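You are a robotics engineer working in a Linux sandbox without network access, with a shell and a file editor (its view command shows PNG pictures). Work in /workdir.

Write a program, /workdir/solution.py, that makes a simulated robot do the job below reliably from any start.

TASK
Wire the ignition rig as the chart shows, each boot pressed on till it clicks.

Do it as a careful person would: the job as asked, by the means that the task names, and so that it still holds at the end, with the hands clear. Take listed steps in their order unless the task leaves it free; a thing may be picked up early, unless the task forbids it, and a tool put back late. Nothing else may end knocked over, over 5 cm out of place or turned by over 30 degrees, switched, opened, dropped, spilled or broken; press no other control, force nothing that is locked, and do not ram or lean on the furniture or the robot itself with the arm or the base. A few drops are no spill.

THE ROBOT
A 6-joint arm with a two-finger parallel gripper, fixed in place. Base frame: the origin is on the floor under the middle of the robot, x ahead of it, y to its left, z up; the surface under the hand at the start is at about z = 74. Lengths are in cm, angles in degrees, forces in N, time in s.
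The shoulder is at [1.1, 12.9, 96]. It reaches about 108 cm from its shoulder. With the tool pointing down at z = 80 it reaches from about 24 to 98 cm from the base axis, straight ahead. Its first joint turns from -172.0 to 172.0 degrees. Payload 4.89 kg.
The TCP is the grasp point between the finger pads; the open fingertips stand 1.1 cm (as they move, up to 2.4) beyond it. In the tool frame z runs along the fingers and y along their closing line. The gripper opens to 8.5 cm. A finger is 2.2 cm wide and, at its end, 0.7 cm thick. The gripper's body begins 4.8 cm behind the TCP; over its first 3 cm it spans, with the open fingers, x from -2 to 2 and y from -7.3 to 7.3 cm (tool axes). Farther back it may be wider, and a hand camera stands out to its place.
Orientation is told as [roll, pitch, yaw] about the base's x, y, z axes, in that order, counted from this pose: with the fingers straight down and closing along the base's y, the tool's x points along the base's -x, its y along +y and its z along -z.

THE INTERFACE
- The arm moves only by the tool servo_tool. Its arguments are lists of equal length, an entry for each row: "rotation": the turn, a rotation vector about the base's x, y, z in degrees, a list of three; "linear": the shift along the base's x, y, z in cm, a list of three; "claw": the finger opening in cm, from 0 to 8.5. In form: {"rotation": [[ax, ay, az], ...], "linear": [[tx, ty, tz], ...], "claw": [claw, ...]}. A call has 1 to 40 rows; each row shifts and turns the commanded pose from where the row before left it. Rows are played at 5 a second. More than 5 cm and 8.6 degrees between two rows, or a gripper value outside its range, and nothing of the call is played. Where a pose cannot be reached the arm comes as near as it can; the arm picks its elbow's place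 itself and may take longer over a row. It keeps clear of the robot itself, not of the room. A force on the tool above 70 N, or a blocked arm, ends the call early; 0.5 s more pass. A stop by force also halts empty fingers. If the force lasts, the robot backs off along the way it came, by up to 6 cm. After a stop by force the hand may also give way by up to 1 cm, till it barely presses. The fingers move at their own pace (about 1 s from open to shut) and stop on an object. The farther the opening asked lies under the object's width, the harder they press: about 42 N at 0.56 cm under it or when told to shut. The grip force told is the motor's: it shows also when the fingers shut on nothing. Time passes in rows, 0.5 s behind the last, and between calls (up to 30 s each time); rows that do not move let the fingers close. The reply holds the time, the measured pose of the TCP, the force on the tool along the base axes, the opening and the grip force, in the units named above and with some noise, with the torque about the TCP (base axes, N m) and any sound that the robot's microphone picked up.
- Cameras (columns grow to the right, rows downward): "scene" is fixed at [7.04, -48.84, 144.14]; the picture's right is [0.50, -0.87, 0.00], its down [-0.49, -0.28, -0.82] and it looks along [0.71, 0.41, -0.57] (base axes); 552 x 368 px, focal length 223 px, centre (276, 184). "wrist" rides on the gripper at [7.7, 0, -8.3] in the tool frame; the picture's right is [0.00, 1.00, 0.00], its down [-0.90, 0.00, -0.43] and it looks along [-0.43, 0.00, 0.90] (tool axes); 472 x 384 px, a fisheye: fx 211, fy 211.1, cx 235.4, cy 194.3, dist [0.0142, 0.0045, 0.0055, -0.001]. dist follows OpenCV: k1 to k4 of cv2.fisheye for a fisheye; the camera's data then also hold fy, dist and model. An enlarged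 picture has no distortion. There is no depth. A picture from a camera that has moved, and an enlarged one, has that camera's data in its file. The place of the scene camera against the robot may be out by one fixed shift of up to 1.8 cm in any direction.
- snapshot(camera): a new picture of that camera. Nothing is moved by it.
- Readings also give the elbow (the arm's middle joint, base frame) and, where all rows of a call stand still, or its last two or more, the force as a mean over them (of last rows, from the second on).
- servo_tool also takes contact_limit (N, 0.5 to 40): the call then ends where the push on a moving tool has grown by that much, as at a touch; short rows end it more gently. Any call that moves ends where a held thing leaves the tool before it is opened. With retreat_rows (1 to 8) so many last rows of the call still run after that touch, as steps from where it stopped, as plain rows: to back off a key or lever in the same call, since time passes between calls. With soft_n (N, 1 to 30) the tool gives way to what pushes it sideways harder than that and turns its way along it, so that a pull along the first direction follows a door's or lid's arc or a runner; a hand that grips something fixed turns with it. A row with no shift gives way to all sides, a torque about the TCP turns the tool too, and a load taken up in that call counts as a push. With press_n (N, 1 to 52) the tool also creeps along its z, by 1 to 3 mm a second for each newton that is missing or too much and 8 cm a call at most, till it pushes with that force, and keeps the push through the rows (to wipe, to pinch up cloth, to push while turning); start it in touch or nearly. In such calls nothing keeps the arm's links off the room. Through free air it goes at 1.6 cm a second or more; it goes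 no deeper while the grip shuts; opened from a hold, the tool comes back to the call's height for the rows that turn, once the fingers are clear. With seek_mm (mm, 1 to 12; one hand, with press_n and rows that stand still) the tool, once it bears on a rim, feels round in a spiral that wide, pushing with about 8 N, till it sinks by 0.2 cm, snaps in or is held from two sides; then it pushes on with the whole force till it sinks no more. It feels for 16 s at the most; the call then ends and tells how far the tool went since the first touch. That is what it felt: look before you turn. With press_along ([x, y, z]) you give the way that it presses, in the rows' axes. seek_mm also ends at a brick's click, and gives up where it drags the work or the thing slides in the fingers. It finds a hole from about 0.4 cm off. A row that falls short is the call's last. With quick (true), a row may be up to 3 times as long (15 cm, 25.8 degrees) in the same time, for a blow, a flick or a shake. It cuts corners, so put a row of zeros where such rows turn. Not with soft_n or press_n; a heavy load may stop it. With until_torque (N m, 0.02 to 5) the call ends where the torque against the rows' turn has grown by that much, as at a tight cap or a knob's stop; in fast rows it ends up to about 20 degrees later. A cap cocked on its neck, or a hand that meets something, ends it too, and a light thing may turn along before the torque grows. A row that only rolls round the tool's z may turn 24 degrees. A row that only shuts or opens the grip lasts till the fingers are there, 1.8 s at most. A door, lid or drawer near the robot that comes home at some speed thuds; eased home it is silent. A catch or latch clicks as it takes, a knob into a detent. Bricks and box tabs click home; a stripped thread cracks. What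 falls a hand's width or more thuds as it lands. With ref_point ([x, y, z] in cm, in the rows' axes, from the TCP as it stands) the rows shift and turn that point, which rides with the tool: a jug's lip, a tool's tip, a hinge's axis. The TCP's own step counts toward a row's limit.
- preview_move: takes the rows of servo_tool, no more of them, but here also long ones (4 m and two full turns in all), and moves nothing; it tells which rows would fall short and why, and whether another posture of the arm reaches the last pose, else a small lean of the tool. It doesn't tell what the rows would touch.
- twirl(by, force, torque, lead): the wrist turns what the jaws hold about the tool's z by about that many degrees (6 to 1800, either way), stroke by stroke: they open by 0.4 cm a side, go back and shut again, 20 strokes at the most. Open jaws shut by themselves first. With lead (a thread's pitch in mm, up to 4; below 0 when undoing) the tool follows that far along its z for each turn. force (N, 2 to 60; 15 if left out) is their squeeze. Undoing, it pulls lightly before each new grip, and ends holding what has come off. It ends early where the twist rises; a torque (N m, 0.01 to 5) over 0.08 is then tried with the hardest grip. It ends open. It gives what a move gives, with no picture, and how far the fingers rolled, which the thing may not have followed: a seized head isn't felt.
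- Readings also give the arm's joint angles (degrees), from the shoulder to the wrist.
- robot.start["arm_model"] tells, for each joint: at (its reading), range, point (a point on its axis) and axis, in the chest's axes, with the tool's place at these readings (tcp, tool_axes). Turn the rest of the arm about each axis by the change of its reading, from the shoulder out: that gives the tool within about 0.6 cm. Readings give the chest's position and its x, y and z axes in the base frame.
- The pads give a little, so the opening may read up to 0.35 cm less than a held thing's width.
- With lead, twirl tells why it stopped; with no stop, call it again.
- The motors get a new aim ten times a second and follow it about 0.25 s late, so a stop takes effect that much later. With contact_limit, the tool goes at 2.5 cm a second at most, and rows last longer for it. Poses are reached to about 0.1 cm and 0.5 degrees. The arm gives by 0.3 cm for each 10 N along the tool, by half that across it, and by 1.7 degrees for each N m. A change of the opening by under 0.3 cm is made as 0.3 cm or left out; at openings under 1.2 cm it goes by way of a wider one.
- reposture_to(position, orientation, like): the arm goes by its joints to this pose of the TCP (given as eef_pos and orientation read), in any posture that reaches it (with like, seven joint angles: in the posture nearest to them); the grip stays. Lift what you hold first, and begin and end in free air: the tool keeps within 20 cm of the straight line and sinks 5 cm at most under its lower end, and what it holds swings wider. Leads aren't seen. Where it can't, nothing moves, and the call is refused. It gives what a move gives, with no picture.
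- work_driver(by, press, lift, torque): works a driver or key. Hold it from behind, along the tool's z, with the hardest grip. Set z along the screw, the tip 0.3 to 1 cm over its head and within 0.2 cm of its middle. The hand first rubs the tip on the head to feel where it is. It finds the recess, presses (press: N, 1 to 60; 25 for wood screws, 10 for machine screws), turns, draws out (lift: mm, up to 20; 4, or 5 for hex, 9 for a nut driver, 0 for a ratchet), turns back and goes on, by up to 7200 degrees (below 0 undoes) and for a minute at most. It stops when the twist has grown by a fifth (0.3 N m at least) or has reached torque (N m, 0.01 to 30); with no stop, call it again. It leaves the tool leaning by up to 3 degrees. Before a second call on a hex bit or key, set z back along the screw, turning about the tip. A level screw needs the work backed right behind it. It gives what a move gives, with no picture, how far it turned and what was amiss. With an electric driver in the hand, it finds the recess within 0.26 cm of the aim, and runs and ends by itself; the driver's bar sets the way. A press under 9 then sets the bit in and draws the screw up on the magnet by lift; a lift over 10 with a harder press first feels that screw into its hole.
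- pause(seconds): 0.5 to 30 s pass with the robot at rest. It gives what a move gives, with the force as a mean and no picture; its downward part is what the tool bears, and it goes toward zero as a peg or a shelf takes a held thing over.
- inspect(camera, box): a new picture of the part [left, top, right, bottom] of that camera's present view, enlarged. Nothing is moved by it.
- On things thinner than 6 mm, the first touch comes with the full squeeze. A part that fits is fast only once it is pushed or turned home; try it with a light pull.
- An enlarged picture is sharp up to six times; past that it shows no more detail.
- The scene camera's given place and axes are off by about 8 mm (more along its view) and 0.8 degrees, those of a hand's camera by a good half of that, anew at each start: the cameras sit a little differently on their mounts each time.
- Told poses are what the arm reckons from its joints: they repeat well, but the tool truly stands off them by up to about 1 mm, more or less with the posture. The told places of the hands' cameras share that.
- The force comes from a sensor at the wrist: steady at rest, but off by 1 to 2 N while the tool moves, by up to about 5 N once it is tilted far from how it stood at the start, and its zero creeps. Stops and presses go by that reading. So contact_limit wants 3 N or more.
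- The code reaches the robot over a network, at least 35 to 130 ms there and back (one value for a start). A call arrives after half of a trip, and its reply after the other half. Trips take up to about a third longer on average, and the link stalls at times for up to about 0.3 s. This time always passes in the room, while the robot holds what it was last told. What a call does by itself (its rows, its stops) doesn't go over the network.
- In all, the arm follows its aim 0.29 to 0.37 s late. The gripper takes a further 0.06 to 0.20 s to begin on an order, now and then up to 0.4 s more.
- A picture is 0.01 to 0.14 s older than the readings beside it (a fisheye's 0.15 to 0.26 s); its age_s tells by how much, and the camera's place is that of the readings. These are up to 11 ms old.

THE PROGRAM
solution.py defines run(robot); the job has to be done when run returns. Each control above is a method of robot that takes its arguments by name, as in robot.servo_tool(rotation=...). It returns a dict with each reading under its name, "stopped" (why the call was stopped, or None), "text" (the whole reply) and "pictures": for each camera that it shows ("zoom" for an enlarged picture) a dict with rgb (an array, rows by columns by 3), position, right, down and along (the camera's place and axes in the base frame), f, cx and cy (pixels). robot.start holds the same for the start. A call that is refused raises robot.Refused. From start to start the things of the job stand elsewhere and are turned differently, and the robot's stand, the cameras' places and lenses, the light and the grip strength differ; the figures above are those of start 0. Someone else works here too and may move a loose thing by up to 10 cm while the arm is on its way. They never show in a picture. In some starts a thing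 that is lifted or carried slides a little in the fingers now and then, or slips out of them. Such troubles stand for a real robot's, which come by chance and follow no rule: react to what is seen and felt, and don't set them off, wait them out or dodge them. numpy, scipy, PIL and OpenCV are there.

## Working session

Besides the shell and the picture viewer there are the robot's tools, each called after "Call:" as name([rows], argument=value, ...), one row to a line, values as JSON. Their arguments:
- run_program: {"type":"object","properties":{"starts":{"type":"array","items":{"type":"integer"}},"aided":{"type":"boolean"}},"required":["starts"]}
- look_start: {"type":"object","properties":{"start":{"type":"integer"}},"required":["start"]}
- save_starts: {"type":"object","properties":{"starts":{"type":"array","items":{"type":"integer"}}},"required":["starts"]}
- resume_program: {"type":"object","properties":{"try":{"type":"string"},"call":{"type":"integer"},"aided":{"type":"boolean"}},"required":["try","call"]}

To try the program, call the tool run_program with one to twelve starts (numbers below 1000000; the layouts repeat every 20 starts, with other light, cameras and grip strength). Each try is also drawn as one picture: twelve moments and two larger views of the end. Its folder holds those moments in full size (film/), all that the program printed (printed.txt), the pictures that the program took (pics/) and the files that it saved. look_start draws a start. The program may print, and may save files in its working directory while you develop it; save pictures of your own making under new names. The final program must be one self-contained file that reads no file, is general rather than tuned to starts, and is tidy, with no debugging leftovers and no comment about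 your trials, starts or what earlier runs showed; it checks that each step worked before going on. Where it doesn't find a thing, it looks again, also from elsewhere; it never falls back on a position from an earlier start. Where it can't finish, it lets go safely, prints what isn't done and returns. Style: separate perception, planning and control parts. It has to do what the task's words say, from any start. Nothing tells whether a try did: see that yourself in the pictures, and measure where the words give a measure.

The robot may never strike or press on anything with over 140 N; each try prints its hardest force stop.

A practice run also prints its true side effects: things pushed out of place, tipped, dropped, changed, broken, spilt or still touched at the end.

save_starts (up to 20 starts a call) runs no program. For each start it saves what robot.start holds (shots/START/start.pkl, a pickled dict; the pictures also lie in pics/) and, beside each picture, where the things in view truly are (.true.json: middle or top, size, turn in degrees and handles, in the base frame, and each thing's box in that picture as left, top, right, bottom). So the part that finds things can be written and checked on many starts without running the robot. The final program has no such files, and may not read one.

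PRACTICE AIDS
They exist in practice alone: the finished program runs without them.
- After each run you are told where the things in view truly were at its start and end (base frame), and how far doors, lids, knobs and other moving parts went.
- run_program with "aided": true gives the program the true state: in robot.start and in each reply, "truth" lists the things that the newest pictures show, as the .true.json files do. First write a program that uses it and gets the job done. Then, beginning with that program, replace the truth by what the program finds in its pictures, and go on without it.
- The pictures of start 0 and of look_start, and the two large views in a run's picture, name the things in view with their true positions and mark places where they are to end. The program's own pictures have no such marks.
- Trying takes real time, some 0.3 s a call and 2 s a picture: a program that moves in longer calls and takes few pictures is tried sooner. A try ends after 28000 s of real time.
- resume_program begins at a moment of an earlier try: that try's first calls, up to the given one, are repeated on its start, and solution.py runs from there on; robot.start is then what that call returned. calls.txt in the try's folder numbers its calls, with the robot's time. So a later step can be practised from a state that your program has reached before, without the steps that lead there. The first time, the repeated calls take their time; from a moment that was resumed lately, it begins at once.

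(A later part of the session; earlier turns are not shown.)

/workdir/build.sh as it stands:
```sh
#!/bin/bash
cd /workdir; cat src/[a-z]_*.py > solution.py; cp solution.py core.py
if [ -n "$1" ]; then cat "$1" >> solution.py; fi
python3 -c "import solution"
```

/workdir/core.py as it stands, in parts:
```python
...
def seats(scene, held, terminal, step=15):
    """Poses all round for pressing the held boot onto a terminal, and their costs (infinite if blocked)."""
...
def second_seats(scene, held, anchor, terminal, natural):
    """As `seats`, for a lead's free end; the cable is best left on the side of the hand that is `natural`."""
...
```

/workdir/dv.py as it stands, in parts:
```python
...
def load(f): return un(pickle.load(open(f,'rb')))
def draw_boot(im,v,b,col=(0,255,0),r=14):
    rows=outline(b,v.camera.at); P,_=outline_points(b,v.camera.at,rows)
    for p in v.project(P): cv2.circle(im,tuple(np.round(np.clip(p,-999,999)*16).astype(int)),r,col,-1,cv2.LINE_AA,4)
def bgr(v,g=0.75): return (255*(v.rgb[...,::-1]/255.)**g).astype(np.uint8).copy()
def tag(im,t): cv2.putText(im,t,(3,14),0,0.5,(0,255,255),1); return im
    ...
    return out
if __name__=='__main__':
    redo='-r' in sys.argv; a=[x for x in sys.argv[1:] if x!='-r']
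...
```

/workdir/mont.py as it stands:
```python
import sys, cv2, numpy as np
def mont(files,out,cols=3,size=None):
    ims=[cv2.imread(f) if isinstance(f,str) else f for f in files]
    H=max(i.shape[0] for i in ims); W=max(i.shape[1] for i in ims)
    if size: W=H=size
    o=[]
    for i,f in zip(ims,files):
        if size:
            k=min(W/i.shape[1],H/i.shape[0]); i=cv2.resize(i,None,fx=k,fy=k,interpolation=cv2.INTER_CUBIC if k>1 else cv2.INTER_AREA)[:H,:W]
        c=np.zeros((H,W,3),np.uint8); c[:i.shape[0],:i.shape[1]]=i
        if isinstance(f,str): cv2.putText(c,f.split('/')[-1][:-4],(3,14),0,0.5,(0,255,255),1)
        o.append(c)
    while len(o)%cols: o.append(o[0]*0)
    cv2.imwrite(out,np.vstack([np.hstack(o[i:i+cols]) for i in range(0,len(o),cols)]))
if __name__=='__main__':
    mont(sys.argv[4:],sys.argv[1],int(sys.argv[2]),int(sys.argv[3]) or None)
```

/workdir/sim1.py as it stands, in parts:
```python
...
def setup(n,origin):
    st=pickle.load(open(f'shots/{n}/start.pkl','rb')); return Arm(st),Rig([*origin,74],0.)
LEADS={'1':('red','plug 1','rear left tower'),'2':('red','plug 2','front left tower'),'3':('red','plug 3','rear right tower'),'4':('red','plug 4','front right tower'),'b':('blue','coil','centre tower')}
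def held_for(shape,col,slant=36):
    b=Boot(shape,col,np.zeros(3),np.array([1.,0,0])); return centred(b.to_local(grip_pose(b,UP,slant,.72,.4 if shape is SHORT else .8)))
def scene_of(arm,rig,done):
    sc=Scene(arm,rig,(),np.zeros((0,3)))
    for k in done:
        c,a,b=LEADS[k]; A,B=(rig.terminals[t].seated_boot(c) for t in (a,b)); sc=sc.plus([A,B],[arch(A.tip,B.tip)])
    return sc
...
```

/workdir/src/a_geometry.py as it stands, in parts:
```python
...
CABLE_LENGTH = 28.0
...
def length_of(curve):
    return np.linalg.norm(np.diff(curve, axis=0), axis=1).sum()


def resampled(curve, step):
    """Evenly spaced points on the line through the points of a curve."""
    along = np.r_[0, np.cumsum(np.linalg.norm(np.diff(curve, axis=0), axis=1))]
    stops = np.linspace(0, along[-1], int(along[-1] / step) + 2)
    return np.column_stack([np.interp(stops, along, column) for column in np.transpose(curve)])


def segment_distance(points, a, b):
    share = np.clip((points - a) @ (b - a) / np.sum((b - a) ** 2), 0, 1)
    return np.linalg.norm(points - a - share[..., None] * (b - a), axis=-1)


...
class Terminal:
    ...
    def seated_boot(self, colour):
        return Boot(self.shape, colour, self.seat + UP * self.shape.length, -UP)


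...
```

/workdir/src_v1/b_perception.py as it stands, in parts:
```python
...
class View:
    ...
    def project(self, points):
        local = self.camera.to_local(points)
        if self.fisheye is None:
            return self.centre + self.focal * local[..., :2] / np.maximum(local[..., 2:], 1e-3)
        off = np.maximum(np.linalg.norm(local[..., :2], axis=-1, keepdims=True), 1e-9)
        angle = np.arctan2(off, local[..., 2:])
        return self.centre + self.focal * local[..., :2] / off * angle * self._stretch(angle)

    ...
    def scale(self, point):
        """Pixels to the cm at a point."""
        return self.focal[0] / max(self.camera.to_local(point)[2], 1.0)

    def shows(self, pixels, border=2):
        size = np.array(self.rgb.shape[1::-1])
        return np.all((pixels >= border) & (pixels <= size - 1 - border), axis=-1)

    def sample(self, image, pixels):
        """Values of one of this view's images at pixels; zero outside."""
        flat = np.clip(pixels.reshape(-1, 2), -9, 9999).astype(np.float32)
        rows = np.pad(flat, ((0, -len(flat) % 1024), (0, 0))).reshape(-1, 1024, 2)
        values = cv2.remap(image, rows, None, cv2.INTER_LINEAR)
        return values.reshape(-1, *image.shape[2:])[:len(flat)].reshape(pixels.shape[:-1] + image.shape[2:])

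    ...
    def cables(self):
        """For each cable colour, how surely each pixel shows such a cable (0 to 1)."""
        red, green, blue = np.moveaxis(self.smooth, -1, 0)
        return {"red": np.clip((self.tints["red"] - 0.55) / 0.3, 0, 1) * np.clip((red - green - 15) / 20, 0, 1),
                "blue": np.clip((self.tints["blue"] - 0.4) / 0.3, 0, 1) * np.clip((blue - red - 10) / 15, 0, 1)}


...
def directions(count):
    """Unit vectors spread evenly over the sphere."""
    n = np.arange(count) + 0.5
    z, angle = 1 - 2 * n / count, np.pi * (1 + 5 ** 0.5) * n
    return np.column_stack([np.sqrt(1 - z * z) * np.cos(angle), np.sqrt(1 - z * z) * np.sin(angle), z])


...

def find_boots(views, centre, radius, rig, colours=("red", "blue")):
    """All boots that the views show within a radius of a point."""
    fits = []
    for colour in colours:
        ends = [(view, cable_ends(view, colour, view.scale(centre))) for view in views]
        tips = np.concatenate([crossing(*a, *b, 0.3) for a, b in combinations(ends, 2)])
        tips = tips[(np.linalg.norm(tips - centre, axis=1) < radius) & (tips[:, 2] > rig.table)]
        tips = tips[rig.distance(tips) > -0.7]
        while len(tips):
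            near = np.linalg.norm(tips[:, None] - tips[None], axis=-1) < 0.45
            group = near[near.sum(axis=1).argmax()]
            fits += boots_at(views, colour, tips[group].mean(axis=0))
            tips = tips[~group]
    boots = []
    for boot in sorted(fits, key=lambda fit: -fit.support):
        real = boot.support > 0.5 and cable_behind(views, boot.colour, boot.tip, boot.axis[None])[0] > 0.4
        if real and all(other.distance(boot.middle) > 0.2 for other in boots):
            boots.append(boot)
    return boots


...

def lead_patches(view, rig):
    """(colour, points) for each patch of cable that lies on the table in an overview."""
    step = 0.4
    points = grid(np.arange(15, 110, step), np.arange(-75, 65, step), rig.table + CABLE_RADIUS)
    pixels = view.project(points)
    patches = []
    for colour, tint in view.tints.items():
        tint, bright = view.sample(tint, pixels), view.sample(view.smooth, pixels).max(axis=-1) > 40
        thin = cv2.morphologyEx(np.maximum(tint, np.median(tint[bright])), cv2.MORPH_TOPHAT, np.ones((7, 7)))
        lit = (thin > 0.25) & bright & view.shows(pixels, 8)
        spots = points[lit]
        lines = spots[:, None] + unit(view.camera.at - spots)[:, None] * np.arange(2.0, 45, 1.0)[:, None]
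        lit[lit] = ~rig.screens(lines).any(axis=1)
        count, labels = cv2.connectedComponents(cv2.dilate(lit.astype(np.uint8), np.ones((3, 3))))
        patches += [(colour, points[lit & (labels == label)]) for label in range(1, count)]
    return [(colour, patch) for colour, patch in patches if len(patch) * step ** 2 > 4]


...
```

```bash
cd /workdir && (python3 sim1.py 12b3 12b34 13 132 1324 > o1.txt 2>&1 &  python3 sim1.py 1234 1234b 13b 13b2 1b 1b2 b > o2.txt 2>&1; wait); cat o1.txt o2.txt
cat > t25.py <<'E'
from sim1 import *
from itertools import permutations
from functools import cache
arm,rig=setup(4,(71.7,-18.45))
@cache
def cost(done,k):
    sc=scene_of(arm,rig,done); c,a,b=LEADS[k]; A,B=rig.terminals[a],rig.terminals[b]
    c1=seats(sc,held_for(A.shape,c),A)[1]; c2=second_seats(sc,held_for(B.shape,c),A.seated_boot(c).tip,B,0)[1]
    return np.sum(1/(1+c1))**-1+np.sum(1/(1+c2))**-1
t=time.time()
r=sorted((sum(cost(frozenset(o[:i]),o[i]) for i in range(5)),''.join(o)) for o in permutations('1234b'))
print(r[:12],time.time()-t)
E
python3 t25.py
```

```text
12b  3 side+1: first h  75 cost  4.1 | grip h  75 sl30 op2.7 cost  3.2 push 0.3 | carry cost  1.2 push 0.2 top 13 h 105  t 1 1
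12b  3 side-1: first h  75 cost  5.1 | grip h-105 sl37 op3.4 cost  1.5 push 0.0 | carry cost  2.3 push 0.0 top 23 h 105  t 1 1
12b3 4 side+1: first h  60 cost  2.2 | grip h  60 sl37 op3.4 cost  1.0 push 0.0 | carry cost  0.7 push 0.0 top 13 h  15  t 2 1
12b3 4 side-1: first h  15 cost  3.8 | grip h  61 sl37 op3.4 cost  1.2 push 0.0 | carry cost  1.2 push 0.0 top 13 h  15  t 4 1
1    3 side+1: first h  75 cost  3.7 | grip h  75 sl30 op2.7 cost  2.7 push 0.1 | carry cost  0.8 push 0.0 top 13 h  90  t 2 1
1    3 side-1: first h  75 cost  4.5 | grip h-105 sl37 op3.4 cost  1.2 push 0.0 | carry cost  1.9 push 0.0 top 21 h  90  t 1 1
13   2 side+1: first h-120 cost 21.2 | grip h-104 sl50 op2.7 cost  4.2 push 0.2 | carry cost  2.9 push 0.3 top 26 h   0  t 1 1
13   2 side-1: first h-120 cost 19.5 | grip h -44 sl37 op3.4 cost  1.0 push 0.0 | carry cost  0.7 push 0.0 top 13 h   0  t 1 1
132  4 side+1: first h  60 cost  2.2 | grip h  60 sl37 op3.4 cost  1.0 push 0.0 | carry cost  0.7 push 0.0 top 13 h  15  t 2 1
132  4 side-1: first h  15 cost  3.6 | grip h  61 sl37 op3.4 cost  0.9 push 0.0 | carry cost  1.0 push 0.0 top 13 h   0  t 3 1
123  4 side+1: first h  60 cost  2.2 | grip h  60 sl37 op3.4 cost  1.0 push 0.0 | carry cost  0.7 push 0.0 top 13 h  15  t 2 1
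123  4 side-1: first h  15 cost  3.6 | grip h  61 sl37 op3.4 cost  0.9 push 0.0 | carry cost  1.0 push 0.0 top 13 h   0  t 3 1
1234 b side+1: first h  45 cost  8.7 | grip h -45 sl37 op3.4 cost  6.4 push 0.0 | carry cost  7.7 push 4.6 top 17 h  75  t 16 1
1234 b side-1: first h -60 cost  7.2 | grip h  30 sl37 op3.4 cost  6.4 push 0.0 | carry cost  7.3 push 4.6 top 17 h  75  t 14 1
13   b side+1: first h  75 cost  3.1 | grip h -15 sl37 op3.4 cost  1.5 push 0.0 | carry cost  1.8 push 0.0 top 15 h  30  t 8 1
13   b side-1: first h -30 cost  2.0 | grip h  60 sl37 op3.4 cost  1.5 push 0.0 | carry cost  1.6 push 0.0 top 15 h  30  t 8 1
13b  2 side+1: first h-120 cost 21.5 | grip h-104 sl44 op2.7 cost  4.5 push 0.1 | carry cost  3.0 push 0.4 top 26 h   0  t 1 1
13b  2 side-1: first h-120 cost 28.4 | grip h -59 sl30 op2.7 cost 14.4 push 2.5 | carry cost  3.7 push 0.7 top 23 h -15  t 3 1
1    b side+1: first h  75 cost  2.0 | grip h -15 sl37 op3.4 cost  0.3 push 0.0 | carry cost  0.9 push 0.0 top 15 h  90  t 4 1
1    b side-1: first h -30 cost  0.9 | grip h  60 sl37 op3.4 cost  0.3 push 0.0 | carry cost  0.5 push 0.0 top 15 h  90  t 3 1
1b   2 side+1: first h 105 cost 10.1 | grip h 105 sl30 op2.7 cost  6.1 push 1.3 | carry cost  3.1 push 1.1 top 13 h   0  t 2 1
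1b   2 side-1: first h  75 cost  5.8 | grip h  75 sl30 op3.4 cost  1.5 push 0.1 | carry cost  1.4 push 1.0 top 18 h -15  t 1 1
     b side+1: first h 120 cost  1.2 | grip h  30 sl37 op3.4 cost  0.3 push 0.0 | carry cost  0.6 push 0.0 top 15 h  90  t 3 1
     b side-1: first h -30 cost  0.8 | grip h  60 sl37 op3.4 cost  0.3 push 0.0 | carry cost  0.5 push 0.0 top 15 h  90  t 3 1
[(np.float64(2.187559660503339), '12b34'), (np.float64(2.228928467465024), '1b234'), (np.float64(2.8119814009528374), '123b4'), (np.float64(3.12292246340944), '21b34'), (np.float64(3.3082916164112355), '1b324'), (np.float64(3.321696735577561), '13b24'), (np.float64(3.378614456333364), '1b342'), (np.float64(3.392019575499689), '13b42'), (np.float64(3.5840544589661976), '132b4'), (np.float64(3.7473442038589386), '213b4'), (np.float64(4.186569991568595), '31b24'), (np.float64(4.256892831490723), '31b42')] 2.931349754333496/workdir/t25.py:9: RuntimeWarning: divide by zero encountered in scalar power
  return np.sum(1/(1+c1))**-1+np.sum(1/(1+c2))**-1
```

```bash
cd /workdir && python3 - <<'E'
p='src/b_perception.py'; s=open(p).read()
new='''def trace_cable(views, boot, others):
    """The course of a boot's cable, and that one of the other boots at which it ends (None if at none).

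    The cable is followed a centimetre at a time, along the most likely few hundred courses at once.
    """
    ridges = [cv2.GaussianBlur(view.cables[boot.colour], (0, 0), 0.2 * view.scale(boot.tip)) for view in views]
    ways = directions(500)
    paths, heads, scores = boot.tip[None, None], -boot.axis[None], np.zeros(1)
    for _ in range(int(CABLE_LENGTH) - 2):
        bends = 1 - heads @ ways.T
        path, way = np.nonzero(bends < 0.42)
        points = paths[path, -1] + ways[way]
        merit = scores[path] - 1.2 * bends[path, way]
        for view, ridge in zip(views, ridges):
            pixels = view.project(points)
            merit += np.where(view.shows(pixels), view.sample(ridge, pixels), 0.45) / len(views)
        order = np.argsort(-merit)[:5000]
        cells = np.round(points[order] / 0.25).astype(int) @ [1, 2 ** 12, 2 ** 24]
        keep = order[np.sort(np.unique(cells, return_index=True)[1])[:400]]
        paths, heads, scores = np.concatenate([paths[path[keep]], points[keep, None]], axis=1), ways[way[keep]], merit[keep]
    course, partner, best = paths[0], None, scores[0] - 3
    for other in others:
        misses = segment_distance(paths[:, -1], other.tip - 0.5 * other.axis, other.tip - 3 * other.axis)
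        merit = scores - 2 * misses - 2 * (1 - heads @ other.axis)
        if other is not boot and other.colour == boot.colour and merit.max() > best:
            course, partner, best = np.vstack([paths[merit.argmax()], other.tip]), other, merit.max()
    return resampled(course, 0.4), partner


'''
s=s.replace("def lead_patches(view, rig):", new+"def lead_patches(view, rig):")
open(p,'w').write(s)
E
./build.sh && cat > tr.py <<'E'
from dv import *
import time
COL=[(0,255,0),(0,255,255),(255,255,0),(255,0,255),(255,255,255),(0,128,255)]
def tr(f,redo=False):
    vs,c,r,rig,bs=load(f); ims=[bgr(v) for v in vs]; done=[]; out=[]
    if redo: bs=find_boots(vs,c,r,rig)
    for b in bs:
        if any(b is d for d in done): continue
        t=time.time(); cv,p=trace_cable(vs,b,bs); done+=[b,p]; col=COL[len(out)%6]
        out.append(f'{b.shape.name[0]}{b.support:.2f}-{p and p.shape.name[0]} L{length_of(cv):.1f}')
        for v,im in zip(vs,ims):
            for q in v.project(cv[::2]): cv2.circle(im,tuple(np.clip(q,-999,999).astype(int)),2,col,-1)
            for x in (b,p):
                if x: draw_boot(im,v,x,col)
    print(f,out,round(time.time()-t,2) if bs else '')
    return [tag(im,f.split('start')[-1][:-4].replace('find_boots','')) for im in ims]
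if __name__=='__main__':
    redo='-r' in sys.argv; a=[x for x in sys.argv[1:] if x!='-r']
    mont([im for f in a[2:] for im in tr(f,redo)],'v/a.png',int(a[0]),int(a[1]) or None)
E
python3 tr.py 6 300 runs/020_start5/find_boots_{0040,0091,0154,0218,0301,0347,0364,0420}.pkl runs/020_start4/find_boots_{0040,0292}.pkl
```

```text
runs/020_start5/find_boots_0040.pkl ['s0.75-None L26.0'] 0.18
runs/020_start5/find_boots_0091.pkl ['s0.83-l L29.1'] 0.18
runs/020_start5/find_boots_0154.pkl ['s0.94-None L26.0', 'l0.74-s L29.4'] 0.17
runs/020_start5/find_boots_0218.pkl ['s0.96-None L26.0', 's0.92-s L30.0', 's0.88-None L26.0', 's0.77-None L26.0'] 0.18
runs/020_start5/find_boots_0301.pkl ['l0.87-s L29.0'] 0.19
runs/020_start5/find_boots_0347.pkl ['l0.92-None L25.9', 'l0.89-None L26.0', 's0.89-None L26.0', 's0.86-None L26.0', 'l0.55-None L25.9'] 0.18
runs/020_start5/find_boots_0364.pkl ['l0.92-None L26.0', 'l0.90-None L25.9', 's0.89-None L26.0', 's0.76-None L26.0'] 0.18
runs/020_start5/find_boots_0420.pkl ['l0.92-None L26.0', 'l0.90-None L25.9', 's0.82-None L26.0', 's0.78-None L26.0', 'l0.55-None L26.0'] 0.18
runs/020_start4/find_boots_0040.pkl ['s0.88-None L26.0', 's0.86-l L29.3'] 0.17
runs/020_start4/find_boots_0292.pkl ['s1.00-None L26.0', 's0.94-None L25.9', 'l0.80-None L26.0', 's0.67-None L26.0', 's0.58-l L29.0', 'l0.52-l L29.0', 's0.51-None L26.0'] 0.17
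```

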